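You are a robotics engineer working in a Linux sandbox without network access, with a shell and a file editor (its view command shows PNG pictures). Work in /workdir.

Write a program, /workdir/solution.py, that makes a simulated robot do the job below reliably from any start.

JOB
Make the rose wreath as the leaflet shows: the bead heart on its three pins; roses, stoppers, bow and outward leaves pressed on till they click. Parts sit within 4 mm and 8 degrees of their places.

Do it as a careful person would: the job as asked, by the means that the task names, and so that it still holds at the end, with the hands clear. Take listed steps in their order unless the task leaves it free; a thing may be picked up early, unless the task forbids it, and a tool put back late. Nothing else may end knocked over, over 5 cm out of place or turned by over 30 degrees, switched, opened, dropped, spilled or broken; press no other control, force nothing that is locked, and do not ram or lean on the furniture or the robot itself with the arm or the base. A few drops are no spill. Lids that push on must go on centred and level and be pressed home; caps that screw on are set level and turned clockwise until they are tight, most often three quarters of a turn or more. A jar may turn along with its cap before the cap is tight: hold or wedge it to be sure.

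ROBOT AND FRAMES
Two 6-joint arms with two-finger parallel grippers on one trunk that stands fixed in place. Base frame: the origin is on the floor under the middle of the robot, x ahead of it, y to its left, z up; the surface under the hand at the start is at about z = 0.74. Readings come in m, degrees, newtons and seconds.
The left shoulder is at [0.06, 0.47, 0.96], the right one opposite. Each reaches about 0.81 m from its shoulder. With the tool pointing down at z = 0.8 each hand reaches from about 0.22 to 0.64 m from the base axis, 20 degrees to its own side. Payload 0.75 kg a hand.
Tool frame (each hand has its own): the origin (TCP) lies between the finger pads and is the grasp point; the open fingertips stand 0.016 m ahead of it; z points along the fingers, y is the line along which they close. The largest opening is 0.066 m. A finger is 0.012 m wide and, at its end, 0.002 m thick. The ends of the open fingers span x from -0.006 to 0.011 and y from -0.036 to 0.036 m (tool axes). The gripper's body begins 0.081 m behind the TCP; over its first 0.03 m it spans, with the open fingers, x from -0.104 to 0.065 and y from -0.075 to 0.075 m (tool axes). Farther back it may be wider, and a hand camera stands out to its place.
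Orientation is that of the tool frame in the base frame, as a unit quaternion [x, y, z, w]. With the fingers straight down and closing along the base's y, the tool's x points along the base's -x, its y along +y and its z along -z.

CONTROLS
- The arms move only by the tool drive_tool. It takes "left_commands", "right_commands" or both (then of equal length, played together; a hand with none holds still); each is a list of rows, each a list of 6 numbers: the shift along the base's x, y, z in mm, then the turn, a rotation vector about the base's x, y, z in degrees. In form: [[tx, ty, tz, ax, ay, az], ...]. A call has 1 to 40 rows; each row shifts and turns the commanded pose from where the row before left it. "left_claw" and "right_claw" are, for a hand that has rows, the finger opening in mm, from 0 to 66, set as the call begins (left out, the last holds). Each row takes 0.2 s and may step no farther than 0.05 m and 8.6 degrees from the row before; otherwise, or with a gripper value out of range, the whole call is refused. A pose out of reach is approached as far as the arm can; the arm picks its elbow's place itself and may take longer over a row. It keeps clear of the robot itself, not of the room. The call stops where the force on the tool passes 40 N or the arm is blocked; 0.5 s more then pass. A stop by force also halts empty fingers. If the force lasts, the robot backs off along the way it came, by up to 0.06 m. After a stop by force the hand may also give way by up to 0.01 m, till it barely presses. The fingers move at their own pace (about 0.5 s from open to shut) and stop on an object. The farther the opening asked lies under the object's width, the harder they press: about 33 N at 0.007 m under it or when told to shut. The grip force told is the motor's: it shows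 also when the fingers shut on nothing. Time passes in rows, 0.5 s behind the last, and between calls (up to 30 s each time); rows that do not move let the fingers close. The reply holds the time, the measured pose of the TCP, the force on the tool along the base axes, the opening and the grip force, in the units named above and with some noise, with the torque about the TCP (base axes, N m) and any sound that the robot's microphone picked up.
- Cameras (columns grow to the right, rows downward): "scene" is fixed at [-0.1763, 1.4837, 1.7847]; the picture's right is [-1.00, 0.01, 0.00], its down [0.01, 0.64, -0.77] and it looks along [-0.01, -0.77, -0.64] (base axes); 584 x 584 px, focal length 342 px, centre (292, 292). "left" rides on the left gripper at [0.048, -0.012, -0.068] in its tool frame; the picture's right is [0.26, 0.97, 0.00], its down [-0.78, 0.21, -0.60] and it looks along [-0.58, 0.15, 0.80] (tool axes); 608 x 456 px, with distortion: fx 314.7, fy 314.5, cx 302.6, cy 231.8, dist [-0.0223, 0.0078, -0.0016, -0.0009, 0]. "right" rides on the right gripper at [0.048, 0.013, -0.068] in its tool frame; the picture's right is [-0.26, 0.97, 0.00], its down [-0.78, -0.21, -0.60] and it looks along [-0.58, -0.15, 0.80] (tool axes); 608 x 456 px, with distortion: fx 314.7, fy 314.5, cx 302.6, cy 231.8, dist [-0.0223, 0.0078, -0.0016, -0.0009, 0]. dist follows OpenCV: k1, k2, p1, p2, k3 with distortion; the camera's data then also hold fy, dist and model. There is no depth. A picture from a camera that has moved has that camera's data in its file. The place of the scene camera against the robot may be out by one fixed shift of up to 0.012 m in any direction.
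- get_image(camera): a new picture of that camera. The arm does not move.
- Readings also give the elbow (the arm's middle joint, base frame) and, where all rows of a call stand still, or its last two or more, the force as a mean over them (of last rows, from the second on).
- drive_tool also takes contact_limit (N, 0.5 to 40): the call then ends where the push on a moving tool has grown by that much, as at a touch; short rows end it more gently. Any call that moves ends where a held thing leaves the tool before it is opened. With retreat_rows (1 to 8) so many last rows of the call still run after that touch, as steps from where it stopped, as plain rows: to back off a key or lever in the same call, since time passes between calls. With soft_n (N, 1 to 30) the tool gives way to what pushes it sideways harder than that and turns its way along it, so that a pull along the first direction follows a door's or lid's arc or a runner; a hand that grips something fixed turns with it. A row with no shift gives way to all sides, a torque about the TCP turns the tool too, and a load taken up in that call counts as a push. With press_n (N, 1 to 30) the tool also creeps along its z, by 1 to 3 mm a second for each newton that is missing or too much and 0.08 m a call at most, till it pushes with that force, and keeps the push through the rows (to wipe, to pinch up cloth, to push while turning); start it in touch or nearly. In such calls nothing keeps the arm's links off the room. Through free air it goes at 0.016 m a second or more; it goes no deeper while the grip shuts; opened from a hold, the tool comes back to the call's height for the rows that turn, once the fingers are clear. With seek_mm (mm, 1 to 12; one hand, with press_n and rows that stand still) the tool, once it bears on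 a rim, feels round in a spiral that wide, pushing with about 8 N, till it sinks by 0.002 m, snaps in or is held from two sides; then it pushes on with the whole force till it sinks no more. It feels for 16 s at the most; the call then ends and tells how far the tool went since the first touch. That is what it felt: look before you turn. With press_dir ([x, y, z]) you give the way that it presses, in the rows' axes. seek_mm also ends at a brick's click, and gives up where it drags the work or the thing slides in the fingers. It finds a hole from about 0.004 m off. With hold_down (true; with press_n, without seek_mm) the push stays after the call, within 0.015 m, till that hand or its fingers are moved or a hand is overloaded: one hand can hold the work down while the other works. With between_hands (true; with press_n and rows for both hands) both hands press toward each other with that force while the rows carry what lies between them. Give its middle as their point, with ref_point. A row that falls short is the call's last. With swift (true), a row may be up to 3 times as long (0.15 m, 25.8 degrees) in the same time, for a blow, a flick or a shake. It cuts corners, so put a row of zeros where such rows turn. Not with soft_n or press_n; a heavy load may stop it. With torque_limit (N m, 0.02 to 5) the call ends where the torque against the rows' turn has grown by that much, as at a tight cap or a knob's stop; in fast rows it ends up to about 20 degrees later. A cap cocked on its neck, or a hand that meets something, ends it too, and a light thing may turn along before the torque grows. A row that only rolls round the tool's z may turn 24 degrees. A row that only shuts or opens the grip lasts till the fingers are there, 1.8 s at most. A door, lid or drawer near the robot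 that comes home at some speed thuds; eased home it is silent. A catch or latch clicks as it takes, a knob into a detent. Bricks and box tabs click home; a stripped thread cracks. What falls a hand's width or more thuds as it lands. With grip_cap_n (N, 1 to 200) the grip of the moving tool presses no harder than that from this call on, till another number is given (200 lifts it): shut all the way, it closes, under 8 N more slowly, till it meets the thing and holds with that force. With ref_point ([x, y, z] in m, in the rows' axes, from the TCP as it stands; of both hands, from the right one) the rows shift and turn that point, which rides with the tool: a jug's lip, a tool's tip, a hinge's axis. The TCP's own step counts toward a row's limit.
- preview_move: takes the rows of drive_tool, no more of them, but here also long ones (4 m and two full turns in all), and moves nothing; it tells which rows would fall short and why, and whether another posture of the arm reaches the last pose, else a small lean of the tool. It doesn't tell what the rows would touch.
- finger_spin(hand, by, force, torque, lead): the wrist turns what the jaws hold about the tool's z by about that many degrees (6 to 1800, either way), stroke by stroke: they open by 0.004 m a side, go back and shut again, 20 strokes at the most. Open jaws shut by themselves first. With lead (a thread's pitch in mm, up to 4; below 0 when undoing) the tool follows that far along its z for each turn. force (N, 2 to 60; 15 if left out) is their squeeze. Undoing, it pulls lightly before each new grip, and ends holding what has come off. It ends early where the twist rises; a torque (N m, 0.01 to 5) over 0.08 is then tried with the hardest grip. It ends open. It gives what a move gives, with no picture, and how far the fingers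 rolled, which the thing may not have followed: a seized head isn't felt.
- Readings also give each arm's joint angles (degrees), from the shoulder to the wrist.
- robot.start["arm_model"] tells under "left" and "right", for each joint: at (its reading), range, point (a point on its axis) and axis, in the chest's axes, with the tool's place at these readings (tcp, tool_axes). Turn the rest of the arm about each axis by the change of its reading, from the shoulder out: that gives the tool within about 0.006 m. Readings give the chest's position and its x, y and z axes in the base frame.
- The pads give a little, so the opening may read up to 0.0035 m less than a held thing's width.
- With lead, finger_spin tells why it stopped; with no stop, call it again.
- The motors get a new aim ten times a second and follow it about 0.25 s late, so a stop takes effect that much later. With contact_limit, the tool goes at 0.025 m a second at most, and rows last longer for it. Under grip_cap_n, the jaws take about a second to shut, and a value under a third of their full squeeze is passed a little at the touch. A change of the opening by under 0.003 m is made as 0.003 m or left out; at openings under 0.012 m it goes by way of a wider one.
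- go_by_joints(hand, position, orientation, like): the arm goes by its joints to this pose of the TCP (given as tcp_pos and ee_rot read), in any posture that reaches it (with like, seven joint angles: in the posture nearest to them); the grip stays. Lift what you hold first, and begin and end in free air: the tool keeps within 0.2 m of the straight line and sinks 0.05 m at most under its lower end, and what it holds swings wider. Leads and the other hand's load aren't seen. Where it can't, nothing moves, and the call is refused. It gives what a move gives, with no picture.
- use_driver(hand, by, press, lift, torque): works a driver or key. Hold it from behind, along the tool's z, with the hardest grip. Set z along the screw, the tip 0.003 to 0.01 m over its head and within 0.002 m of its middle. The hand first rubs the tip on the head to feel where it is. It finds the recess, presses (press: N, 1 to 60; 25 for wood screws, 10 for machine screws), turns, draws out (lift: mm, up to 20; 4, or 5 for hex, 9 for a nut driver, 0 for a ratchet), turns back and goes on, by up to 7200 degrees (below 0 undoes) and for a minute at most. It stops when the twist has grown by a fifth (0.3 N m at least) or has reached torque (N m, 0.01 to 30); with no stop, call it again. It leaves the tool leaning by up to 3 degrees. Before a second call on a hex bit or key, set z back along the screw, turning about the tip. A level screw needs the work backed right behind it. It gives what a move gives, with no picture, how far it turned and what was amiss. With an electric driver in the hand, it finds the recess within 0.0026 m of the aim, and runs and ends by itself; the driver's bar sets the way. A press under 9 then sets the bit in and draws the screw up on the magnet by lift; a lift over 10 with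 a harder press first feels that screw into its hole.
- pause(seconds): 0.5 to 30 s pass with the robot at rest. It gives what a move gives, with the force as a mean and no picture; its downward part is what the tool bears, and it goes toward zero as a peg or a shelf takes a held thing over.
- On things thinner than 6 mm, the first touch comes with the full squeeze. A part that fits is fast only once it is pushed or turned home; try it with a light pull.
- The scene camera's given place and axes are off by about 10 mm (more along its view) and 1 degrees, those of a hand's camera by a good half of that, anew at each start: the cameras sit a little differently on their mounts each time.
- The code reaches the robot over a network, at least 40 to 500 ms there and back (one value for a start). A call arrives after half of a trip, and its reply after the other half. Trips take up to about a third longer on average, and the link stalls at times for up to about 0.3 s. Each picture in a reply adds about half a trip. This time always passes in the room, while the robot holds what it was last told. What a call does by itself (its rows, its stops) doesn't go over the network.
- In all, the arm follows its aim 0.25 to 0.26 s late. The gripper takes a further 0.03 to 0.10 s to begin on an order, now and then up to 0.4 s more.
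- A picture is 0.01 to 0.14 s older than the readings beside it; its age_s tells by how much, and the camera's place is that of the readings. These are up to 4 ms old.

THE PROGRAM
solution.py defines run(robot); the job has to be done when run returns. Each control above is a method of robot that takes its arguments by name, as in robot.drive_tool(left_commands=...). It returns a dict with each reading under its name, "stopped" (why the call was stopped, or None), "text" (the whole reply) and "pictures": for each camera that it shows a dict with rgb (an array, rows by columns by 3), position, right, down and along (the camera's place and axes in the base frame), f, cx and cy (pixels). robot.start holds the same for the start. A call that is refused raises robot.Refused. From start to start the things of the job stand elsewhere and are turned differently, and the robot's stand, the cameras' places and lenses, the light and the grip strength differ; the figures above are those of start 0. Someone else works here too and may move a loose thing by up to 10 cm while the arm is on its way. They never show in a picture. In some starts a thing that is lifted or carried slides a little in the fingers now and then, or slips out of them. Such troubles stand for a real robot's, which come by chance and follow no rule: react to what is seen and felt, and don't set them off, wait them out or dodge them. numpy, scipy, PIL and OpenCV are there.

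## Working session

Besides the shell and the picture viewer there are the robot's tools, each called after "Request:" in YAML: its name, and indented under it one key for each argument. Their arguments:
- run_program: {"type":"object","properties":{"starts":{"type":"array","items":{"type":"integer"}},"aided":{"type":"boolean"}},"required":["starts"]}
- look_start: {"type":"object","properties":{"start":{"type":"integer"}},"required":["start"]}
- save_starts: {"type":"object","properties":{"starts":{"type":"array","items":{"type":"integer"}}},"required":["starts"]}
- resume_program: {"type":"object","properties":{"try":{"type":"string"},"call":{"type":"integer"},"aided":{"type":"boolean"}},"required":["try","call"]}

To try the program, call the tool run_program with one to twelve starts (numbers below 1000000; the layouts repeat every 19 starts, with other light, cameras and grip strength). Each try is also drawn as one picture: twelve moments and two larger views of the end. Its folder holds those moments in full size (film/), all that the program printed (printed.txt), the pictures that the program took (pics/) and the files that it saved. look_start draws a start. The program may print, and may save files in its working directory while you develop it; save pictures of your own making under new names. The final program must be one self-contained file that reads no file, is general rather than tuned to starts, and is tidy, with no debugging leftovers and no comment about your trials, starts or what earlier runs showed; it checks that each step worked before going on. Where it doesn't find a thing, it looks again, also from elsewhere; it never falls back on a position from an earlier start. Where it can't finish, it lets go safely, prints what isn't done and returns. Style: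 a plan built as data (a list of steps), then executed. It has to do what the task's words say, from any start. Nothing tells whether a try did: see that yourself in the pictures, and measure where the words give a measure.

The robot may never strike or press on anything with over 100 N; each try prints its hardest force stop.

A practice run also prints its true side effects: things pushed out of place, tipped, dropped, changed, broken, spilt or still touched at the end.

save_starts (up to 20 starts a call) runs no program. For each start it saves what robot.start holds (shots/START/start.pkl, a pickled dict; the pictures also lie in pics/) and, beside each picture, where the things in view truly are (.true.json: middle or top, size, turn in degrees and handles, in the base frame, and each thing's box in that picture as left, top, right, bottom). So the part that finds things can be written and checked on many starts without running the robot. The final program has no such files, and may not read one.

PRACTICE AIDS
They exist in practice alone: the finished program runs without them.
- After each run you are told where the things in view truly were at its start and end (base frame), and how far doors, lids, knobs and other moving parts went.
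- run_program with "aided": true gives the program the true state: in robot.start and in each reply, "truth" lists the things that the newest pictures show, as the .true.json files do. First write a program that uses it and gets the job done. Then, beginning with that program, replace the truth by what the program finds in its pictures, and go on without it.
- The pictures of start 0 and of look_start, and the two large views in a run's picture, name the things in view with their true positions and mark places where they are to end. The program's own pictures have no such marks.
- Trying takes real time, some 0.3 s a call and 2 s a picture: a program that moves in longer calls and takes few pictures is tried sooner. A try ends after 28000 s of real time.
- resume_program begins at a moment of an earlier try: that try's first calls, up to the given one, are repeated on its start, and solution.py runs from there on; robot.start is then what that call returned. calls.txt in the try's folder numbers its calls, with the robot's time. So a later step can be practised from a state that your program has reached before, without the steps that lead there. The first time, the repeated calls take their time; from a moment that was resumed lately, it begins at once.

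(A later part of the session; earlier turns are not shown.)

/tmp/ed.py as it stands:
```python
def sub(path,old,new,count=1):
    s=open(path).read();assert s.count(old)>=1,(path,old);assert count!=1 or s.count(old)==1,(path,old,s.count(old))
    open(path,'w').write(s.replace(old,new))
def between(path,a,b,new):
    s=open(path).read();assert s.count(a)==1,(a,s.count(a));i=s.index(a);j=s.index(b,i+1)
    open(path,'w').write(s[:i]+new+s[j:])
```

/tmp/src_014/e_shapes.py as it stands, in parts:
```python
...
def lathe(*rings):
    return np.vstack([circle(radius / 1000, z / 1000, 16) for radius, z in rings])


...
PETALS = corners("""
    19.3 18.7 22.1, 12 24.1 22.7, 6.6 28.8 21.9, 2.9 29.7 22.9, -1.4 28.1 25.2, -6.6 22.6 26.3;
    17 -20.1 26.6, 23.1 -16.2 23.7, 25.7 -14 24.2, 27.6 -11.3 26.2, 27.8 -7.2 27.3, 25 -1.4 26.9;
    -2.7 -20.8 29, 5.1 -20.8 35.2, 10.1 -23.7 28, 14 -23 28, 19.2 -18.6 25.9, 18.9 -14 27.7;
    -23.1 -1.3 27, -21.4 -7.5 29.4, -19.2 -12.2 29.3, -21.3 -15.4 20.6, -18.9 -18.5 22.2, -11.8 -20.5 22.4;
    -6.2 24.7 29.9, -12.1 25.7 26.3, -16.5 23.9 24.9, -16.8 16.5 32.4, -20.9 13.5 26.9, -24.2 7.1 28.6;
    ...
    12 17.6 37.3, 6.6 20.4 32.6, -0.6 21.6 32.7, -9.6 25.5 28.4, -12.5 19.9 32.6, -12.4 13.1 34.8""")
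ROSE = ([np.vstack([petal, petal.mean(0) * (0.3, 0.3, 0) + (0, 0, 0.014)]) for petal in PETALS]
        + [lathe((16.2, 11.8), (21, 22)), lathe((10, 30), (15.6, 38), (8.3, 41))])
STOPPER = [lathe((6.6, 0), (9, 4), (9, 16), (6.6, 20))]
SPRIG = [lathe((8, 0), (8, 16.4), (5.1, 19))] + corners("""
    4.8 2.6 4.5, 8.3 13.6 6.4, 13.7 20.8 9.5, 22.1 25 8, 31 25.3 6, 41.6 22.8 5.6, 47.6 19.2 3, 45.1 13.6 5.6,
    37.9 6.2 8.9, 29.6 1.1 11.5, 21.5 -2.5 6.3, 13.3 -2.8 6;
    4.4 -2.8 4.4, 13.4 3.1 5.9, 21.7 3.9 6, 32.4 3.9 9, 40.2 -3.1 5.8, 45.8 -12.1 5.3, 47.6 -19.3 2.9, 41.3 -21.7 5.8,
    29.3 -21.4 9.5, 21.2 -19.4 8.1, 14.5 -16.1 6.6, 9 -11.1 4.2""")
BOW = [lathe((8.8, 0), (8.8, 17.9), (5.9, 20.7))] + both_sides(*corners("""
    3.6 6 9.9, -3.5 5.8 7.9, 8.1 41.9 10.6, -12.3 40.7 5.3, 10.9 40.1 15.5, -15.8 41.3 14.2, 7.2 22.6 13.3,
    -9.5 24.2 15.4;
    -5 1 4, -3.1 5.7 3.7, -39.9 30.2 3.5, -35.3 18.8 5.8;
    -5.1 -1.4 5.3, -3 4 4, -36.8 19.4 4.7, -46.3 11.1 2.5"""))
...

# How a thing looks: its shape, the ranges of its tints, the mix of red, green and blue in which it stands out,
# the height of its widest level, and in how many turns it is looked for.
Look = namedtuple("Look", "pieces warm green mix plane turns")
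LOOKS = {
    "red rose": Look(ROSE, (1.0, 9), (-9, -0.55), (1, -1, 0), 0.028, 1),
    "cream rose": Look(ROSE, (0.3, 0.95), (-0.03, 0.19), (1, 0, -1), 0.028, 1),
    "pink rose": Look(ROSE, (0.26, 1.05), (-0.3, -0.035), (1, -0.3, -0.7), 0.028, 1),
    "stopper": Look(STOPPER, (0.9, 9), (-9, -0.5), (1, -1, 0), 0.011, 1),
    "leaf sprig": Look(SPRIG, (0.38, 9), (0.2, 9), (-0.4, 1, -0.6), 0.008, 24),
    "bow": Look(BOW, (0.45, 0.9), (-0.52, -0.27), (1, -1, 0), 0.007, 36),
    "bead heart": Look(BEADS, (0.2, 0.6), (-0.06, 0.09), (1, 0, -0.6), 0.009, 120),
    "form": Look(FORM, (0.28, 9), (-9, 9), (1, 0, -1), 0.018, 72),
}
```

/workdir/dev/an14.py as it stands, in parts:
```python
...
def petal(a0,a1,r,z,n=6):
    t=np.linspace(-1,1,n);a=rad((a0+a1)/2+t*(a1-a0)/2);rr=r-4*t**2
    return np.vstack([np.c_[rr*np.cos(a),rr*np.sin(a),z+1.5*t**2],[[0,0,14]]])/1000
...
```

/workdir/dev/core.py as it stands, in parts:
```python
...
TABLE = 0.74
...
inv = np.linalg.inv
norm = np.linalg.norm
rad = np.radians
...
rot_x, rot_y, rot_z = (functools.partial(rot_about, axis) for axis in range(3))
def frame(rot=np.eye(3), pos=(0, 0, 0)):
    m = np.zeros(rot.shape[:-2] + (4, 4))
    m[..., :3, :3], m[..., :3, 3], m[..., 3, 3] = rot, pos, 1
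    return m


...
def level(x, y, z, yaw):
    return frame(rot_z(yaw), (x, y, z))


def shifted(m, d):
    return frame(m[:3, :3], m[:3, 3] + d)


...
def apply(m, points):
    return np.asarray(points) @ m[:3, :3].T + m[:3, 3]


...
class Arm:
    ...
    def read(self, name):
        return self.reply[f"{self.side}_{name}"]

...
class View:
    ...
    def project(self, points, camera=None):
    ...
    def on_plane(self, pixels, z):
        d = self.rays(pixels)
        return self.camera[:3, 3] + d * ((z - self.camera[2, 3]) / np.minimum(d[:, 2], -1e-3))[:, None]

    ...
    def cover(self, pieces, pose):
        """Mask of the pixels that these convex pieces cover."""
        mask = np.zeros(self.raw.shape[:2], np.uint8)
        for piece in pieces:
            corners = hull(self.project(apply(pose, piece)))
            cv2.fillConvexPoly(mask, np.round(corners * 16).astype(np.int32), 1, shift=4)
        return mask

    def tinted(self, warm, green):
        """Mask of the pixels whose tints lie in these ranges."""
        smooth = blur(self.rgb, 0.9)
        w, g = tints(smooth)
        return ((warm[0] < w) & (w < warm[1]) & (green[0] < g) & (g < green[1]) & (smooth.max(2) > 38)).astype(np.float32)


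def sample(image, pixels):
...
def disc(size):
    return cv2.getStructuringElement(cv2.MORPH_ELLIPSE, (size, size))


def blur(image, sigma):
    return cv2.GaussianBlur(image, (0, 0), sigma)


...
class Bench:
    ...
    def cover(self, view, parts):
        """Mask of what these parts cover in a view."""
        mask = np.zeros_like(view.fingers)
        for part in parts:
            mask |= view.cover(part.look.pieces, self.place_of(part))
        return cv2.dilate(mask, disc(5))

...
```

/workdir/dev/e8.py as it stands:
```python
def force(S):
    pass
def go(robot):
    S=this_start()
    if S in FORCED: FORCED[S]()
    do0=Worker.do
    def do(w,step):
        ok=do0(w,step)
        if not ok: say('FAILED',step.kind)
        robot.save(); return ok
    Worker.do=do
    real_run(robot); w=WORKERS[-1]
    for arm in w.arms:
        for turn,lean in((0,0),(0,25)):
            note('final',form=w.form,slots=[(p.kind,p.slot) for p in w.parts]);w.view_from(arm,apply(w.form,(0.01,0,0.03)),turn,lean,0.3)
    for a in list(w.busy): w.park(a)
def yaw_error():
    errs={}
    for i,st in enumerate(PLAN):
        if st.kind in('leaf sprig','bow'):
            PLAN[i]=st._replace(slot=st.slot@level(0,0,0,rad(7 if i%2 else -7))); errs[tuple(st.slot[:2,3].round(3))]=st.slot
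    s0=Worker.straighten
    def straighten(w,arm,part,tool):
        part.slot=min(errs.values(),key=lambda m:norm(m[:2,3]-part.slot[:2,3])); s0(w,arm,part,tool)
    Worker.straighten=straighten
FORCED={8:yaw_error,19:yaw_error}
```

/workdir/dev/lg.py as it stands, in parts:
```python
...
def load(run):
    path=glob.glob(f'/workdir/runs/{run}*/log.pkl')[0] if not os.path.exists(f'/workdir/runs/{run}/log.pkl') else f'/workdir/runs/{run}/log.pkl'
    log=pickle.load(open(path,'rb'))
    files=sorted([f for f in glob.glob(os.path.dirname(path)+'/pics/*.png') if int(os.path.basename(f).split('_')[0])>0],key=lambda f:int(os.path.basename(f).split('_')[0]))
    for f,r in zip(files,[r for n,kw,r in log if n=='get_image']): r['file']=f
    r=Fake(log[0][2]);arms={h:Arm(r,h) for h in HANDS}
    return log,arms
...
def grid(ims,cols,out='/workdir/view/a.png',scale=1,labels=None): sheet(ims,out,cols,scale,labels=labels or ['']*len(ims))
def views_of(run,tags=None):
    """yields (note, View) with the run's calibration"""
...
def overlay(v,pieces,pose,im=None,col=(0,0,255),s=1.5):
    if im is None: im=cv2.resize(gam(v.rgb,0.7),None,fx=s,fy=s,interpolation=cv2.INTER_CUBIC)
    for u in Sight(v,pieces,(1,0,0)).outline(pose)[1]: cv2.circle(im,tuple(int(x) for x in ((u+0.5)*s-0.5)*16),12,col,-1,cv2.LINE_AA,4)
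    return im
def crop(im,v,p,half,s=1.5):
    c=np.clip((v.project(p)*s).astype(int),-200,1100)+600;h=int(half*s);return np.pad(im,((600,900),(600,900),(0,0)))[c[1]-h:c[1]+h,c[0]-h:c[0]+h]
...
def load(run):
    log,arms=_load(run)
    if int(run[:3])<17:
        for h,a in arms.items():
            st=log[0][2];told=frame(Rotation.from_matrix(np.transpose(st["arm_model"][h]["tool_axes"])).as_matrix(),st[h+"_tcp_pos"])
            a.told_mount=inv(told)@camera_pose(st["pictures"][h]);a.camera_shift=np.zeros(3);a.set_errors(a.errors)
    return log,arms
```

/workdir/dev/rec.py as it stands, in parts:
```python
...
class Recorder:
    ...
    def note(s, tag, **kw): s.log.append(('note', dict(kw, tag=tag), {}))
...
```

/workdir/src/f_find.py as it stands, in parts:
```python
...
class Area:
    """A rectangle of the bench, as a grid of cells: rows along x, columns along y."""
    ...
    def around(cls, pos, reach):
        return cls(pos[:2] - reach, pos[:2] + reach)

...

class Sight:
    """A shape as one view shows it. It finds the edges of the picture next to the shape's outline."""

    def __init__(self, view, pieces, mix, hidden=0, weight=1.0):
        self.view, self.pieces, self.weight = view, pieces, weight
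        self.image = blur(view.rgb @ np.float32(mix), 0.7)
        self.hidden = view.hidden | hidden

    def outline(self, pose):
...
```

View /workdir/view/a.png

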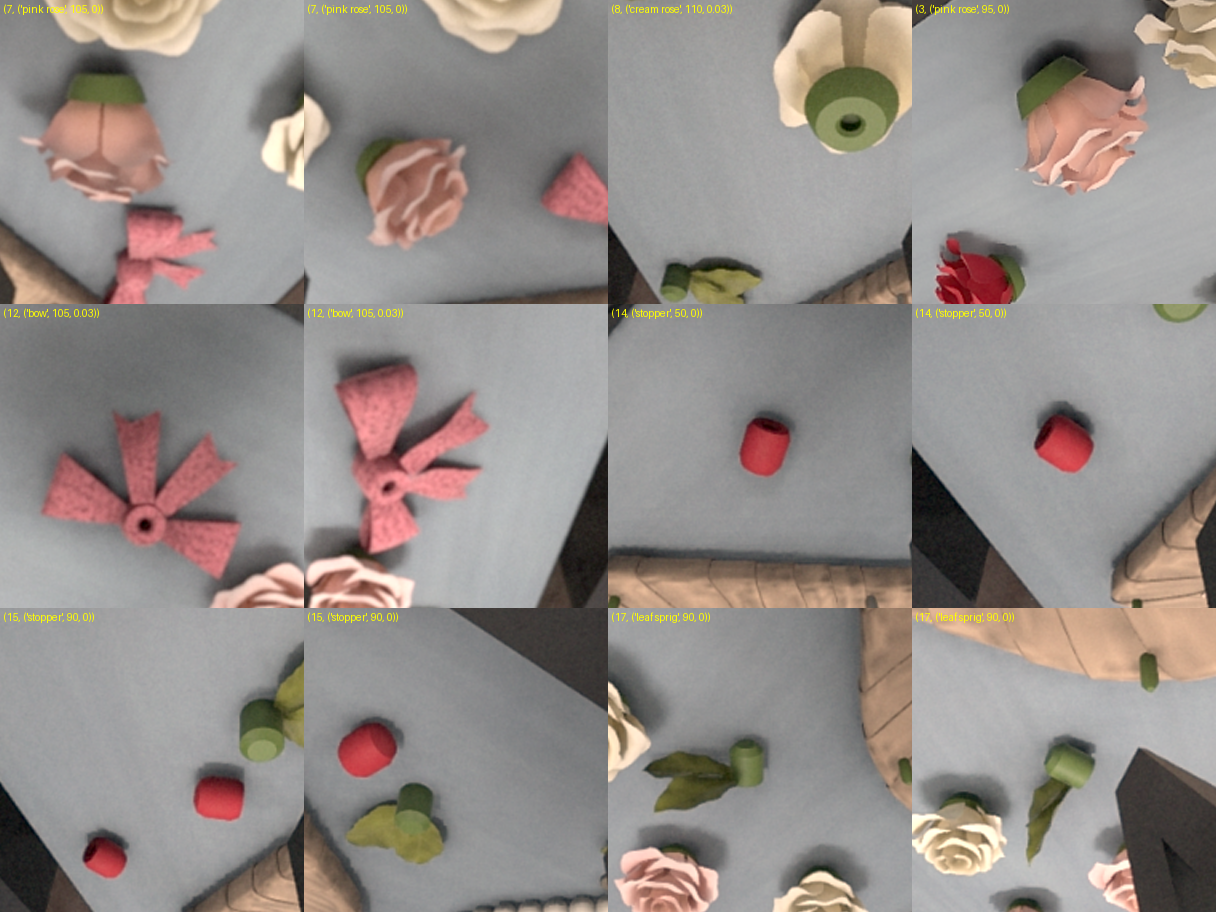

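```bash
cd /workdir && rm -rf /tmp/src_017 && cp -r src /tmp/src_017 && cat > /tmp/e1.py <<'EOF'
exec(open('/tmp/ed.py').read())
sub('src/e_shapes.py','''STOPPER = [''','''CALYX, MOUTH = [lathe((10.5, 0), (14.5, 9))], [lathe((3, 0), (3, 0.5))]
STOPPER = [''')
between('src/e_shapes.py','# How a thing looks','    "bead heart": Look','''# How a thing looks: its shape, the ranges of its tints, the mix of red, green and blue in which it stands out,
# the height of its widest level, in how many turns it is looked for, and the rolls and pitches at which it can
# lie when it has been tipped over.
Look = namedtuple("Look", "pieces warm green mix plane turns tipped", defaults=[()])
ROSE_TIPPED = ((62, 0), (180, 0))
LOOKS = {
    "red rose": Look(ROSE, (1.0, 9), (-9, -0.55), (1, -1, 0), 0.028, 1, ROSE_TIPPED),
    "cream rose": Look(ROSE, (0.3, 0.95), (-0.03, 0.19), (1, 0, -1), 0.028, 1, ROSE_TIPPED),
    "pink rose": Look(ROSE, (0.26, 1.05), (-0.3, -0.035), (1, -0.3, -0.7), 0.028, 1, ROSE_TIPPED),
    "stopper": Look(STOPPER, (0.9, 9), (-9, -0.5), (1, -1, 0), 0.011, 1, ((90, 0), (180, 0))),
    "leaf sprig": Look(SPRIG, (0.38, 9), (0.2, 9), (-0.4, 1, -0.6), 0.008, 24, ((180, 0), (90, -33), (-90, -33))),
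    "bow": Look(BOW, (0.45, 0.9), (-0.52, -0.27), (1, -1, 0), 0.007, 36, ((180, 0),)),
''')
sub('src/f_find.py','''class Sight:''','''def resting(kind, rot):
    """The pose in which a part with this turn lies on the plane z = 0, with its middle over the origin."""
    points = np.vstack(LOOKS[kind].pieces + CALYX * (LOOKS[kind].pieces is ROSE)) @ rot.T
    return frame(rot, -np.r_[points.mean(0)[:2], points[:, 2].min()])


def socket_marks(view, kind):
    """The shape by which a part's socket end is told, where a view shows the like of it, and how much that counts."""
    if LOOKS[kind].pieces is ROSE:
        return CALYX, view.tinted((0.1, 9), (0.19, 9)), 2
    bright = blur(view.rgb, 0.7).max(2)
    return MOUTH, bright < 0.62 * cv2.morphologyEx(bright, cv2.MORPH_CLOSE, disc(15)), 6


def lying(views, kind, point):
    """How a part rests near a point of a level surface, upright or not, and how well its colours bear that out."""
    look, best = LOOKS[kind], (-np.inf, None)
    shifts = Area.around(np.zeros(2), 0.04).points @ np.eye(2, 3)
    middle = point + (0, 0, look.plane)
    moves = [view.project(middle + shifts) - view.project(middle) for view in views]
    colours = [(2 * view.tinted(look.warm, look.green) - 1) * (1 - view.hidden) for view in views]
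    marks = [socket_marks(view, kind) for view in views]
    for roll, pitch in [(0, 0), *look.tipped]:
        for yaw in rad(np.arange(0, 360, 10 if look.turns > 1 or roll % 180 else 360)):
            pose = level(*point, yaw) @ resting(kind, rot_y(rad(pitch)) @ rot_x(rad(roll)))
            score, area = 0, 1
            for view, move, colour, (socket, marked, weight) in zip(views, moves, colours, marks):
                body, end = view.cover(look.pieces, pose), view.cover(socket, pose)
                if apply(inv(pose), view.camera[:3, 3])[2] > 0:
                    end &= 1 - body
                scale = norm(view.camera[:3, 3] - middle) ** 2
                area += 1e-9 + body.sum() * scale
                for mask, evidence in ((body & (1 - end), colour), (end, weight * (2.0 * marked - 1) * (1 - view.hidden))):
                    x, y, w, h = cv2.boundingRect(mask)
                    if w:
                        match = cv2.filter2D(np.float32(evidence), -1, np.float32(mask[y:y + h, x:x + w]), anchor=(0, 0))
                        score = score + sample(match, move + (x, y)) * scale
            if np.max(score) > best[0]:
                best = np.max(score), shifted(pose, shifts.reshape(-1, 3)[np.argmax(score)]), np.max(score) / area
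    return best[1:]


class Sight:''')
EOF
python3 /tmp/e1.py && python3 dev/build.py dev/rec.py dev/e8.py && cat > dev/an58.py <<'EOF'
from lg import *
import time
G=pickle.load(open('/tmp/tipped.pkl','rb'));ims=[];labs=[]
for i,(run,key,vs) in enumerate(G):
    if i in(16,19): continue
    p=apply(vs[0].note['pose'],(0,0,0.02));p[2]=TABLE;t=time.time();kind=key[0]
    if i==13: p=vs[2].on_plane([vs[2].project(p+(0,0,0.015))+(-70,0)],TABLE)[0]
    pose,q=lying(vs,kind,p);tilt=np.degrees(np.arccos(pose[2,2]))
    print(i,key,round(tilt),(pose[:2,3]-p[:2]).round(3),round(q,2),round(time.time()-t,1))
    for v in vs:
        im=overlay(v,LOOKS[kind].pieces,pose,s=1.0);im=overlay(v,CALYX if 'rose' in kind else MOUTH,pose,im,(0,255,0),s=1.0)
        ims.append(crop(im,v,apply(pose,(0,0,0.015)),68,1.0));labs.append(f'{i} {tilt:.0f}')
grid(ims,9,labels=labs)
EOF
cd dev && python3 an58.py
```

```text
0 ('red rose', 35, 0) 62 [0.004 0.012] 0.63 2.6
1 ('pink rose', 55, 0) 62 [0.011 0.014] 0.77 2.7
2 ('cream rose', 75, 0) 62 [-0.017 -0.02 ] 0.72 2.6
3 ('pink rose', 95, 0) 62 [-0.033  0.008] 0.63 2.6
4 ('red rose', 0, 0.09) 0 [-0.    -0.002] 0.65 2.6
5 ('cream rose', 10, 0.09) 0 [-0.     0.004] 0.7 2.6
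6 ('pink rose', 20, 0) 0 [-0.006 -0.002] 0.79 2.7
7 ('pink rose', 105, 0) 62 [ 0.026 -0.027] 0.61 2.6
8 ('cream rose', 110, 0.03) 180 [0.038 0.034] 0.67 2.7
9 ('red rose', 100, 0.06) 62 [-0.04   0.002] 0.67 2.7
10 ('pink rose', 20, 0.09) 0 [-0.     0.008] 0.79 2.6
11 ('pink rose', 0, 0.09) 0 [-0. -0.] 0.77 2.6
12 ('bow', 105, 0.03) 0 [0.031 0.008] 0.53 3.3
13 ('leaf sprig', 110, 0.03) 0 [-0.002  0.021] 0.46 6.6
14 ('stopper', 50, 0) 90 [-0.003  0.011] 0.61 1.3
15 ('stopper', 90, 0) 90 [ 0.02  -0.018] 0.49 1.3
17 ('leaf sprig', 90, 0) 90 [ 0.007 -0.007] -0.11 5.2
18 ('leaf sprig', 10, 0.09) 0 [ 0.003 -0.01 ] 0.04 5.0
```

View /workdir/view/a.png

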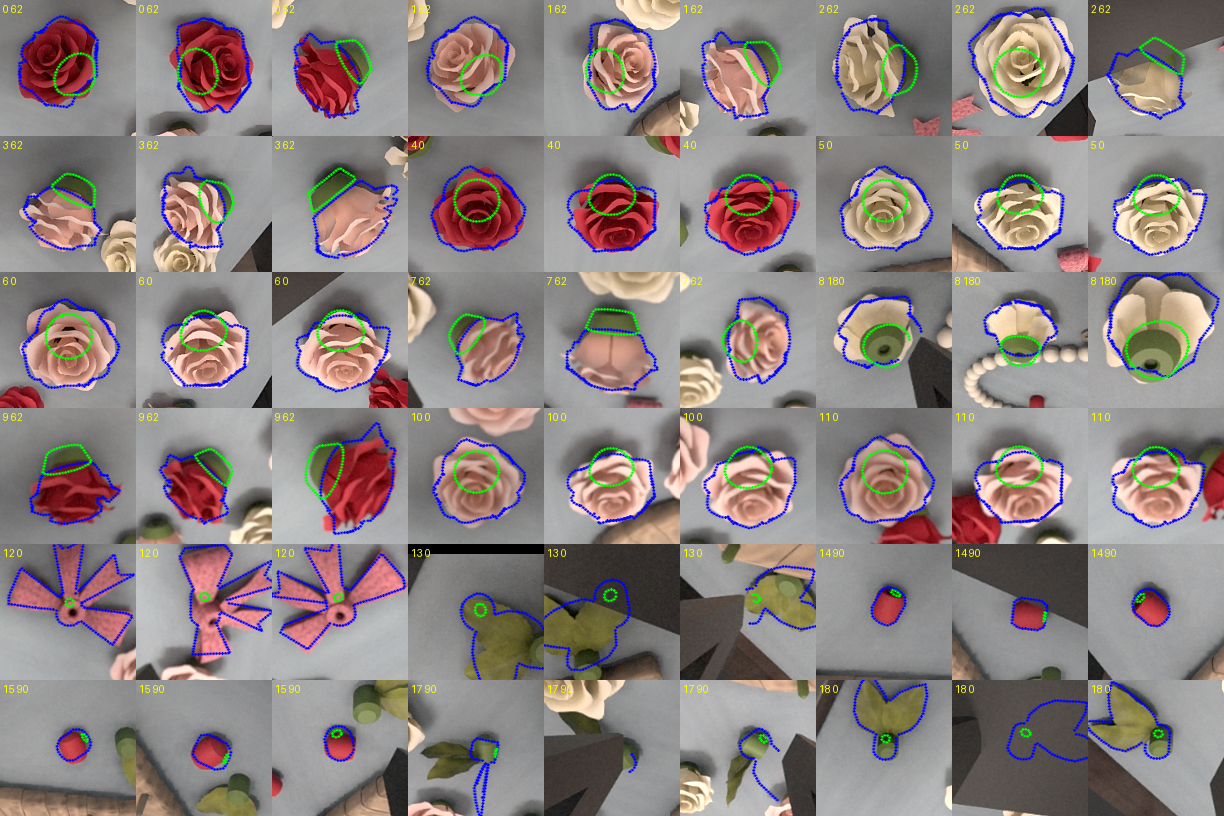

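```bash
cd /workdir && cat > /tmp/e1.py <<'EOF'
exec(open('/tmp/ed.py').read())
sub('src/e_shapes.py','''ROSE = ([np.vstack([petal, petal.mean(0) * (0.3, 0.3, 0) + (0, 0, 0.014)]) for petal in PETALS]
        + [lathe((16.2, 11.8), (21, 22)), lathe((10, 30), (15.6, 38), (8.3, 41))])
CALYX, MOUTH = [lathe((10.5, 0), (14.5, 9))], [lathe((3, 0), (3, 0.5))]
''','''BLOOM = [lathe((16.2, 11.8), (21, 22)), lathe((10, 30), (15.6, 38), (8.3, 41))]
ROSE = [np.vstack([petal, petal.mean(0) * (0.3, 0.3, 0) + (0, 0, 0.014)]) for petal in PETALS] + BLOOM
CALYX, MOUTH = [lathe((10.5, 0), (14.5, 9))], [lathe((2, 0), (2, 0.5))]
''')
sub('src/e_shapes.py','''and the rolls and pitches at which it can
# lie when it has been tipped over.''','''and the tilts at which it can come to rest.''')
sub('src/e_shapes.py','''turns tipped", defaults=[()])
ROSE_TIPPED = ((62, 0), (180, 0))
''','''turns tilts", defaults=[(0, 180)])
''')
s=open('src/e_shapes.py').read().replace('ROSE_TIPPED','(0, 62, 180)').replace('((90, 0), (180, 0))','(0, 90, 180)').replace(', ((180, 0), (90, -33), (-90, -33))','').replace(', ((180, 0),)','');open('src/e_shapes.py','w').write(s)
between('src/f_find.py','def resting','class Sight:','''def resting(kind, rot):
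    """The pose in which a part with this turn touches the plane z = 0, with its middle over the origin."""
    pieces = LOOKS[kind].pieces
    points = np.vstack(CALYX + BLOOM if pieces is ROSE else pieces) @ rot.T
    return frame(rot, -np.r_[points.mean(0)[:2], points[:, 2].min()])


def socket_marks(view, kind):
    """The shape by which a part's socket end is told, and for each pixel of a view how much it looks like that."""
    if LOOKS[kind].pieces is ROSE:
        return CALYX, 4 * view.tinted((0.1, 9), (0.19, 9)) - 2
    bright = blur(view.rgb, 0.7).max(2)
    dark = np.float32(bright < 0.6 * cv2.morphologyEx(bright, cv2.MORPH_CLOSE, disc(15)))
    return MOUTH, 40 * cv2.dilate(dark, disc(5)) - 20


def lying(views, kind, point):
    """How a part rests near a point of a level surface, upright or not, and how well its colours bear that out."""
    look, results = LOOKS[kind], []
    middle, shifts = point + (0, 0, look.plane), Area.around(np.zeros(2), 0.044).points @ np.eye(2, 3)
    layers = [(view, view.project(middle + shifts) - view.project(middle), 2 * view.tinted(look.warm, look.green) - 1,
               *socket_marks(view, kind)) for view in views]
    for tilt in look.tilts:
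        for yaw in rad(np.arange(0, 360, 10 if look.turns > 1 or tilt % 180 else 360)):
            pose = level(*point, yaw) @ resting(kind, rot_x(rad(tilt)))
            score, area = np.zeros(shifts.shape[:2]), 1e-9
            for view, moves, coloured, socket, marked in layers:
                body, end = view.cover(look.pieces, pose), view.cover(socket, pose)
                if apply(inv(pose), view.camera[:3, 3])[2] > 0:
                    end &= 1 - body
                scale = norm(view.camera[:3, 3] - middle) ** 2
                area += body.sum() * scale
                for mask, evidence in ((body & (1 - end), coloured), (end, marked)):
                    x, y, w, h = cv2.boundingRect(mask)
                    if w:
                        stamp = np.float32(mask[y:y + h, x:x + w])
                        score += sample(cv2.filter2D(evidence * (1 - view.hidden), -1, stamp, anchor=(0, 0)), moves + (x, y)) * scale
            results.append((score.max(), area, shifted(pose, shifts.reshape(-1, 3)[score.argmax()])))
    score, area, pose = max(results, key=lambda result: result[0])
    return pose, score / area


''')
EOF
python3 /tmp/e1.py && python3 dev/build.py dev/rec.py dev/e8.py && cd dev && sed -i 's/if i in(16,19): continue/if i in(13,16,19): continue/; s/round(q,2),/round(q,2),apply(pose,(0,0,0.02)).round(3),/' an58.py && python3 an58.py && cat > an59.py <<'EOF'
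from lg import *
for run in('017_start12','017_start16','017_start19','017_start14'):
  V,arms,form=views_of(run,('hover',));out=[]
  for v in V:
    k=v.note['kind']
    if k in('stopper','bow','leaf sprig'):
        p=v.note['pose']@resting(k,np.eye(3));p=2*v.note['pose'][:3,3]-p[:3,3];p[2]=TABLE
        pose,q=lying([v],k,p);out.append(f'{k[:4]}{np.degrees(np.arccos(pose[2,2])):.0f}q{q:.2f}')
  print(run,*out)
EOF
python3 an59.py
```

```text
0 ('red rose', 35, 0) 62 [0.006 0.011] 0.63 [ 0.331 -0.251  0.759] 2.2
1 ('pink rose', 55, 0) 62 [0.012 0.015] 0.76 [ 0.557 -0.121  0.759] 2.2
2 ('cream rose', 75, 0) 62 [-0.016 -0.019] 0.72 [ 0.254 -0.101  0.759] 2.1
3 ('pink rose', 95, 0) 62 [-0.033  0.009] 0.63 [ 0.264 -0.16   0.759] 2.1
4 ('red rose', 0, 0.09) 0 [ 0.    -0.002] 0.66 [ 0.356 -0.19   0.76 ] 2.1
5 ('cream rose', 10, 0.09) 0 [0.    0.004] 0.71 [ 0.356 -0.107  0.76 ] 2.1
6 ('pink rose', 20, 0) 0 [-0.006 -0.002] 0.79 [ 0.26  -0.251  0.76 ] 2.1
7 ('pink rose', 105, 0) 62 [ 0.025 -0.027] 0.61 [ 0.337 -0.133  0.759] 2.1
8 ('cream rose', 110, 0.03) 180 [0.038 0.034] 0.67 [0.317 0.278 0.761] 2.1
9 ('red rose', 100, 0.06) 62 [-0.041  0.004] 0.7 [ 0.317 -0.205  0.759] 2.2
10 ('pink rose', 20, 0.09) 0 [0.    0.008] 0.79 [ 0.516 -0.139  0.76 ] 2.1
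11 ('pink rose', 0, 0.09) 0 [0. 0.] 0.78 [ 0.292 -0.236  0.76 ] 2.3
12 ('bow', 105, 0.03) 0 [0.031 0.008] 0.53 [ 0.278 -0.308  0.76 ] 2.4
14 ('stopper', 50, 0) 90 [-0.003  0.011] 0.79 [0.255 0.159 0.749] 1.2
15 ('stopper', 90, 0) 90 [ 0.02 -0.02] 0.71 [0.284 0.172 0.749] 1.2
17 ('leaf sprig', 90, 0) 180 [-0.005 -0.017] -0.11 [ 0.373 -0.14   0.739] 2.3
18 ('leaf sprig', 10, 0.09) 0 [ 0.003 -0.01 ] 0.04 [ 0.23  -0.163  0.76 ] 2.4
017_start12 stop0q0.68 stop0q0.61 stop0q0.70 leaf0q0.78 leaf0q0.75 leaf0q0.75 leaf0q0.78 leaf180q0.61 bow0q0.79
017_start16 stop0q0.70 stop90q0.70 stop0q0.72 leaf0q0.70 leaf0q0.79 leaf0q0.62 leaf0q0.71 leaf0q0.84 leaf180q0.53 bow0q0.69
017_start19 stop0q0.60 stop0q0.59 stop90q0.79 leaf0q0.75 leaf0q0.74 leaf0q0.71 leaf0q0.70 bow0q0.79
017_start14 stop0q0.68 stop90q0.69 stop0q0.66 leaf0q0.66 leaf0q0.75 leaf0q0.76 leaf0q0.75 leaf0q0.71 bow0q0.72
```

```bash
cd /workdir && wc -l src/*.py dev/rec.py dev/e8.py dev/e10.py && cat /tmp/ed.py && ls runs | tail -5
```

```text
   86 src/a_base.py
  167 src/b_arm.py
  113 src/c_view.py
  113 src/d_calib.py
   75 src/e_shapes.py
  225 src/f_find.py
  141 src/g_room.py
  240 src/h_bench.py
  469 src/j_job.py
   32 src/p_plan.py
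   29 dev/rec.py
   26 dev/e8.py
   65 dev/e10.py
 1781 total
def sub(path,old,new,count=1):
    s=open(path).read();assert s.count(old)>=1,(path,old);assert count!=1 or s.count(old)==1,(path,old,s.count(old))
    open(path,'w').write(s.replace(old,new))
def between(path,a,b,new):
    s=open(path).read();assert s.count(a)==1,(a,s.count(a));i=s.index(a);j=s.index(b,i+1)
    open(path,'w').write(s[:i]+new+s[j:])
018_start13
018_start2
018_start3
018_start4
018_start5
```

```bash
cd /workdir && cat src/a_base.py src/b_arm.py src/c_view.py
```

```text
import contextlib
import functools
import itertools
from collections import Counter, namedtuple

import cv2
import numpy as np
from scipy.ndimage import map_coordinates
from scipy.optimize import least_squares
from scipy.spatial import ConvexHull
from scipy.spatial.transform import Rotation

TABLE = 0.74
HANDS = ("left", "right")
inv = np.linalg.inv
norm = np.linalg.norm
rad = np.radians


class Trouble(Exception):
    """A step did not go as planned."""


# ---------------------------------------------------------------- poses

def rot_about(axis, angle):
    i, j = (axis + 1) % 3, (axis + 2) % 3
    m = np.zeros(np.shape(angle) + (3, 3))
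    m[..., axis, axis] = 1
    m[..., i, i] = m[..., j, j] = np.cos(angle)
    m[..., j, i], m[..., i, j] = np.sin(angle), -np.sin(angle)
    return m


rot_x, rot_y, rot_z = (functools.partial(rot_about, axis) for axis in range(3))


def frame(rot=np.eye(3), pos=(0, 0, 0)):
    m = np.zeros(rot.shape[:-2] + (4, 4))
    m[..., :3, :3], m[..., :3, 3], m[..., 3, 3] = rot, pos, 1
    return m


def twist(v):
    """The pose with shift v[:3] and rotation vector v[3:]."""
    return frame(cv2.Rodrigues(np.array(v[3:6], float))[0], v[:3])


def turn_between(a, b):
    """Rotation vector, in base axes, that turns pose a into pose b."""
    return Rotation.from_matrix(b[:3, :3] @ a[:3, :3].T).as_rotvec()


def level(x, y, z, yaw):
    return frame(rot_z(yaw), (x, y, z))


def shifted(m, d):
    return frame(m[:3, :3], m[:3, 3] + d)


def raised(m, dz):
    return shifted(m, (0, 0, dz))


def apply(m, points):
    return np.asarray(points) @ m[:3, :3].T + m[:3, 3]


def yaw_of(m):
    return np.arctan2(m[1, 0] - m[0, 1], m[0, 0] + m[1, 1])


def tool_pose(pos, heading, lean, roll=0.0):
    """Fingers down, the camera looking along heading, the fingertips swung that way by lean and sideways by roll."""
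    return frame(rot_z(heading) @ rot_y(np.pi - lean) @ rot_x(roll), pos)


def circle(radius, z=0.0, n=24):
    a = np.arange(n) * 2 * np.pi / n
    return np.c_[radius * np.cos(a), radius * np.sin(a), np.full(n, z)]
def say(*a):  #dbg
    print(*[np.round(x, 2).tolist() if isinstance(x, (float, np.floating, np.ndarray)) else x for x in a])  #dbg
def note(tag, **kw):  #dbg
    if NOTES: NOTES[0](tag, **kw)  #dbg
NOTES = []  #dbg
# ---------------------------------------------------------------- arms

class Arm:
    """One arm: its kinematics, their calibration, and motion that allows for soft joints with friction.

    Joint vectors q are the motors' readings: pan, shoulder, elbow, roll, pitch, spin.
    Poses are true ones unless a name says otherwise."""

    UPPER, CRANK, FORE, HAND = np.hypot(0.3, 0.05955), np.arctan2(0.05955, 0.3), 0.3, 0.1997
    LOW, HIGH = rad([-170, -100, 22, -120, 7, -174]), rad([170, 70, 172, 120, 124, 174])
    PLAY = rad([0.21, 0.62, 0.42, 0.08, 0.04, 0.22])
    STIFFNESS = np.array([43, 265, 227, 10.4, 37, 10.4])
    LENS = {"left": (0.0475, -0.0126, -0.0678), "right": (0.0475, 0.0126, -0.0678)}

    def __init__(self, robot, side):
        self.robot, self.side, self.reply = robot, side, robot.start
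        model = robot.start["arm_model"][side]
        self.shoulder = np.array(robot.start["chest position"]) + model["point"][1]
        told = frame(Rotation.from_matrix(np.transpose(model["tool_axes"])).as_matrix(), robot.start[side + "_tcp_pos"])
        camera = camera_pose(robot.start["pictures"][side])
        self.told_mount = frame(told[:3, :3].T @ camera[:3, :3], self.LENS[side])
        self.camera_shift = (camera - told @ self.told_mount)[:3, 3]
        self.mat_colour = mat_colour(robot.start["pictures"][side]["rgb"])
        self.play, self.sent, self.sounds = np.zeros(6), self.joints, ""
        self.set_errors(np.zeros(18))

    def set_errors(self, errors):
        """Camera mount (6), joint zeros (6) and the place of the arm's foot (6)."""
        self.errors = errors
        self.mount = twist(np.r_[errors[:3], 0, 0, 0]) @ self.told_mount @ twist(np.r_[0, 0, 0, errors[3:6]])
        self.zeros = errors[6:12]
        self.foot = frame(pos=self.shoulder) @ twist(errors[12:]) @ frame(pos=-self.shoulder)

    def forward(self, q):
        """The pose that the motors tell at these joint angles."""
        upper = rot_z(q[..., 0]) @ rot_y(q[..., 1])
        fore = upper @ rot_y(q[..., 2])
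        tool = fore @ rot_z(q[..., 3]) @ rot_y(q[..., 4]) @ rot_z(q[..., 5])
        reach = upper @ [np.sin(self.CRANK), 0, np.cos(self.CRANK)] * self.UPPER + fore[..., 2] * self.FORE
        return frame(tool, self.shoulder + reach + tool[..., 2] * self.HAND)

    def inverse(self, m, least_bend=0.0):
        """Joint angles for a told pose or an array of them. Poses too far off are drawn in toward the shoulder."""
        x, y, z = np.moveaxis(m[..., :3, 3] - m[..., :3, 2] * self.HAND - self.shoulder, -1, 0)
        cosine = (x * x + y * y + z * z - self.UPPER ** 2 - self.FORE ** 2) / (2 * self.UPPER * self.FORE)
        bend = np.arccos(np.clip(cosine, -1, np.cos(least_bend)))
        pan = np.arctan2(y, x)
        slope = np.arctan2(np.hypot(x, y), z) + np.arctan2(self.UPPER * np.sin(bend), self.FORE + self.UPPER * np.cos(bend))
        along = np.stack([np.cos(pan) * np.sin(slope), np.sin(pan) * np.sin(slope), np.cos(slope)], -1)
        across = np.stack([-np.sin(pan), np.cos(pan), 0 * pan], -1)
        r = np.stack([np.cross(across, along), across, along], -2) @ m[..., :3, :3]
        return np.stack([pan, slope - bend - self.CRANK, bend + self.CRANK, np.arctan2(r[..., 1, 2], r[..., 0, 2]),
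                         np.arccos(np.clip(r[..., 2, 2], -1, 1)), np.arctan2(r[..., 2, 1], -r[..., 2, 0])], -1)

    def pose_at(self, q):
        return self.foot @ self.forward(q + self.zeros)

    def joints_for(self, m):
        return self.inverse(inv(self.foot) @ m, self.LOW[2] - self.CRANK - 0.001) - self.zeros

    def eased(self, m):
        """The pose, drawn in as far as it takes to keep the elbow well bent."""
        return self.foot @ self.forward(self.inverse(inv(self.foot) @ m, rad(26)))

    def margin(self, m):
        """How far the joints stay from their limits at this pose, in radians."""
        q = self.inverse(inv(self.foot) @ m) - self.zeros
        return np.minimum(q - self.LOW, self.HIGH - q).min(-1)

    def jacobian(self, q, point):
        """How a point that rides with the tool moves, and how the tool turns, with each joint."""
        here = self.pose_at(q)
        steps = [self.pose_at(q + d) for d in np.eye(6) * 1e-5]
        return np.array([np.r_[apply(m, point) - apply(here, point), turn_between(here, m)] for m in steps]).T / 1e-5

    def bearing(self, pos):
        return np.arctan2(pos[1] - self.shoulder[1], pos[0] - self.shoulder[0])

    def read(self, name):
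        return self.reply[f"{self.side}_{name}"]

    @property
    def joints(self):
        return self.inverse(frame(Rotation.from_quat(self.read("ee_rot")).as_matrix(), self.read("tcp_pos")))

    @property
    def pose(self):
        return self.pose_at(self.joints)

    def settle(self):
        """Wait till the readings stand still: a picture taken any sooner does not match them."""
        for _ in range(5):
            before = self.read("tcp_pos")
            self.send([], rest=1)
            if norm(np.subtract(self.read("tcp_pos"), before)) < 0.0004:
                break

    def look(self):
        self.settle()
        return View(self, self.robot.get_image(camera=self.side)["pictures"][self.side])

    def send(self, commands, rest=2, claw=None):
        """Command these joint angles row by row. Returns why the call was stopped, if it was."""
        rows, last = [], self.sent
        for q in commands:
            a, b = self.forward(last), self.forward(q)
            n = int(max(norm(b[:3, 3] - a[:3, 3]) / 0.045, norm(turn_between(a, b)) / rad(8), abs(q - last).max() / rad(12))) + 1
            poses = [self.forward(step) for step in np.linspace(last, q, n + 1)]
            rows += [np.r_[(b[:3, 3] - a[:3, 3]) * 1000, np.degrees(turn_between(a, b))].tolist() for a, b in zip(poses, poses[1:])]
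            last = q
        rows += [[0.0] * 6] * rest
        self.sent = last
        options = {} if claw is None else {self.side + "_claw": float(min(claw, 0.066) * 1000)}
        for first in range(0, len(rows), 40):
            self.reply = self.robot.drive_tool(**{self.side + "_commands": rows[first:first + 40]}, **options)
            self.sounds += str(self.reply.get("heard") or "")
            if self.reply["stopped"]:
                self.sent, self.play = self.joints, np.zeros(6)
                break
        return self.reply["stopped"]

    def follow(self, path, trust=1.0, **options):
        """Go through these joint angles, each joint led by its friction's play.

        Trust is how far the joints' readings tell where the last command lies: not at all while the tool presses."""
        at, commands = self.joints, []
        self.sent = self.sent + trust * (at + self.play - self.sent)
        for q in path:
            moves = abs(q - at) > rad(0.04)
            self.play, at = np.where(moves, np.sign(q - at) * self.PLAY, self.play), np.where(moves, q, at)
            commands.append(at + self.play)
        return self.send(commands, **options)

    def line(self, start, end, step):
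        """Joint angles along a straight line between two poses."""
        q0, q1 = self.joints_for(start), self.joints_for(end)
        n = int(max(norm(end[:3, 3] - start[:3, 3]) / step, abs(q1 - q0).max() / rad(7))) + 1
        return [self.joints_for(frame(self.pose_at(q0 + (q1 - q0) * t)[:3, :3], start[:3, 3] * (1 - t) + end[:3, 3] * t))
                for t in np.arange(1, n + 1) / n]

    def glide(self, pose, step=0.02, **options):
        return self.follow(self.line(self.pose, pose, step), **options)

    def steer(self, pose, point):
        """Joint angles that bring a point of the tool to where it is in this pose, with elbow and roll left alone."""
        q, used = self.joints, [0, 1, 4, 5]
        for _ in range(2):
            here = self.pose_at(q)
            miss = np.r_[apply(pose, point) - apply(here, point), turn_between(here, pose)[2]]
            q[used] += np.linalg.solve(self.jacobian(q, point)[np.ix_([0, 1, 2, 5], used)], miss)
        return q

    def nudge(self, pose, point, **options):
        q = self.steer(pose, point)
        rows = int(norm(apply(pose, point) - apply(self.pose, point)) / 0.005) + 1
        return self.follow(np.linspace(self.joints, q, rows + 1)[1:], **options)

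    def relax(self):
        """Take the command back to where the joints stand."""
        self.send([self.joints], rest=1)
        self.play = np.zeros(6)

    def load(self, point, force):
        """How far the commands have to lead the joints for this point of the tool to push down with a force."""
        return -force * self.jacobian(self.joints, point)[2] / self.STIFFNESS


# ---------------------------------------------------------------- pictures

# One finger in the tool's frame, y counted from its inner face.
FINGER = np.array([(x, y, z) for z, xs, ys in [(16.8, (-3, 8), (0, 2.8)), (-50, (-25, 22), (5, 27)), (-60, (-25, 22), (5, 27))]
                   for x in xs for y in ys]) / 1000


def camera_pose(picture):
    axes = np.transpose([picture["right"], picture["down"], picture["along"]])
    return frame(Rotation.from_matrix(axes).as_matrix(), picture["position"])


def tints(rgb):
    """How much warmer than grey a colour is, and how much greener, whatever its brightness."""
    r, g, b = np.moveaxis(np.log(rgb + 6.0), -1, 0)
    return r - b, g - (r + b) / 2


def mat_colour(rgb):
    """The colour of the work mat: the bluest of the well-lit surfaces."""
    colours = blur(rgb.astype(np.float32), 2)[::4, ::4].reshape(-1, 3)
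    warm, green = tints(colours)
    own = colours.mean(1) > 0.45 * np.percentile(colours.mean(1), 95)
    own &= warm < np.percentile(warm[own], 3) + 0.16
    own &= green < np.percentile(green[own], 10) + 0.05
    return np.median(colours[own], 0)


class View:
    """A picture of a hand camera, with the arm's joints as it was taken. The mat is grey (120) in it."""

    def __init__(self, arm, picture):
        self.arm, self.raw = arm, picture["rgb"]
        self.joints = arm.inverse(shifted(camera_pose(picture), -arm.camera_shift) @ inv(arm.told_mount))
        self.opening = arm.read("grip_width")
        self.focal = np.array([picture["f"], picture["fy"]])
        self.centre = np.array([picture["cx"], picture["cy"]]) - 0.5
        self.dist = np.array(picture["dist"][:4])
        self.refresh()
        fingers = [(FINGER + (0, self.opening / 2, 0)) * (1, side, 1) for side in (1, -1)]
        self.fingers = cv2.dilate(self.cover(fingers, self.tool), disc(9))
        self.hidden = self.fingers

    def hide(self, mask):
        self.hidden = self.hidden | mask

    def refresh(self):
        self.tool = self.arm.pose_at(self.joints)
        self.camera = self.tool @ self.arm.mount

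    @property
    def rgb(self):
        return self.raw * (120 / self.arm.mat_colour).astype(np.float32)

    def project(self, points, camera=None):
        camera = self.camera if camera is None else camera
        p = (np.asarray(points) - camera[:3, 3]) @ camera[:3, :3]
        x, y = (np.clip(p[..., i] / np.maximum(p[..., 2], 1e-3), -9, 9) for i in (0, 1))
        k1, k2, p1, p2 = self.dist
        r2 = np.minimum(x * x + y * y, 4)
        k = 1 + k1 * r2 + k2 * r2 * r2
        bent = [x * k + 2 * p1 * x * y + p2 * (r2 + 2 * x * x), y * k + p1 * (r2 + 2 * y * y) + 2 * p2 * x * y]
        return np.stack(bent, -1) * self.focal + self.centre

    def rays(self, pixels):
        flat = (np.reshape(pixels, (-1, 1, 2)) - self.centre) / self.focal
        flat = cv2.undistortPoints(flat, np.eye(3), self.dist).reshape(-1, 2)
        return np.c_[flat, np.ones(len(flat))] @ self.camera[:3, :3].T

    def on_plane(self, pixels, z):
        d = self.rays(pixels)
        return self.camera[:3, 3] + d * ((z - self.camera[2, 3]) / np.minimum(d[:, 2], -1e-3))[:, None]

    def inside(self, pixels, border=3):
        size = np.array(self.raw.shape[1::-1])
        return ((pixels > border) & (pixels < size - 1 - border)).all(-1)

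    def cover(self, pieces, pose):
        """Mask of the pixels that these convex pieces cover."""
        mask = np.zeros(self.raw.shape[:2], np.uint8)
        for piece in pieces:
            corners = hull(self.project(apply(pose, piece)))
            cv2.fillConvexPoly(mask, np.round(corners * 16).astype(np.int32), 1, shift=4)
        return mask

    def tinted(self, warm, green):
        """Mask of the pixels whose tints lie in these ranges."""
        smooth = blur(self.rgb, 0.9)
        w, g = tints(smooth)
        return ((warm[0] < w) & (w < warm[1]) & (green[0] < g) & (g < green[1]) & (smooth.max(2) > 38)).astype(np.float32)


def sample(image, pixels):
    pixels = np.asarray(pixels, np.float32)
    if not pixels.size:
        return np.zeros(pixels.shape[:-1] + image.shape[2:], image.dtype)
    grid = pixels.reshape(len(pixels), -1, 2)
    values = cv2.remap(image, grid[..., 0], grid[..., 1], cv2.INTER_LINEAR, borderMode=cv2.BORDER_REPLICATE)
    return values.reshape(pixels.shape[:-1] + image.shape[2:])


def disc(size):
    return cv2.getStructuringElement(cv2.MORPH_ELLIPSE, (size, size))


def blur(image, sigma):
    return cv2.GaussianBlur(image, (0, 0), sigma)


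def hull(pixels):
    return cv2.convexHull(np.asarray(pixels, np.float32))[:, 0]
```

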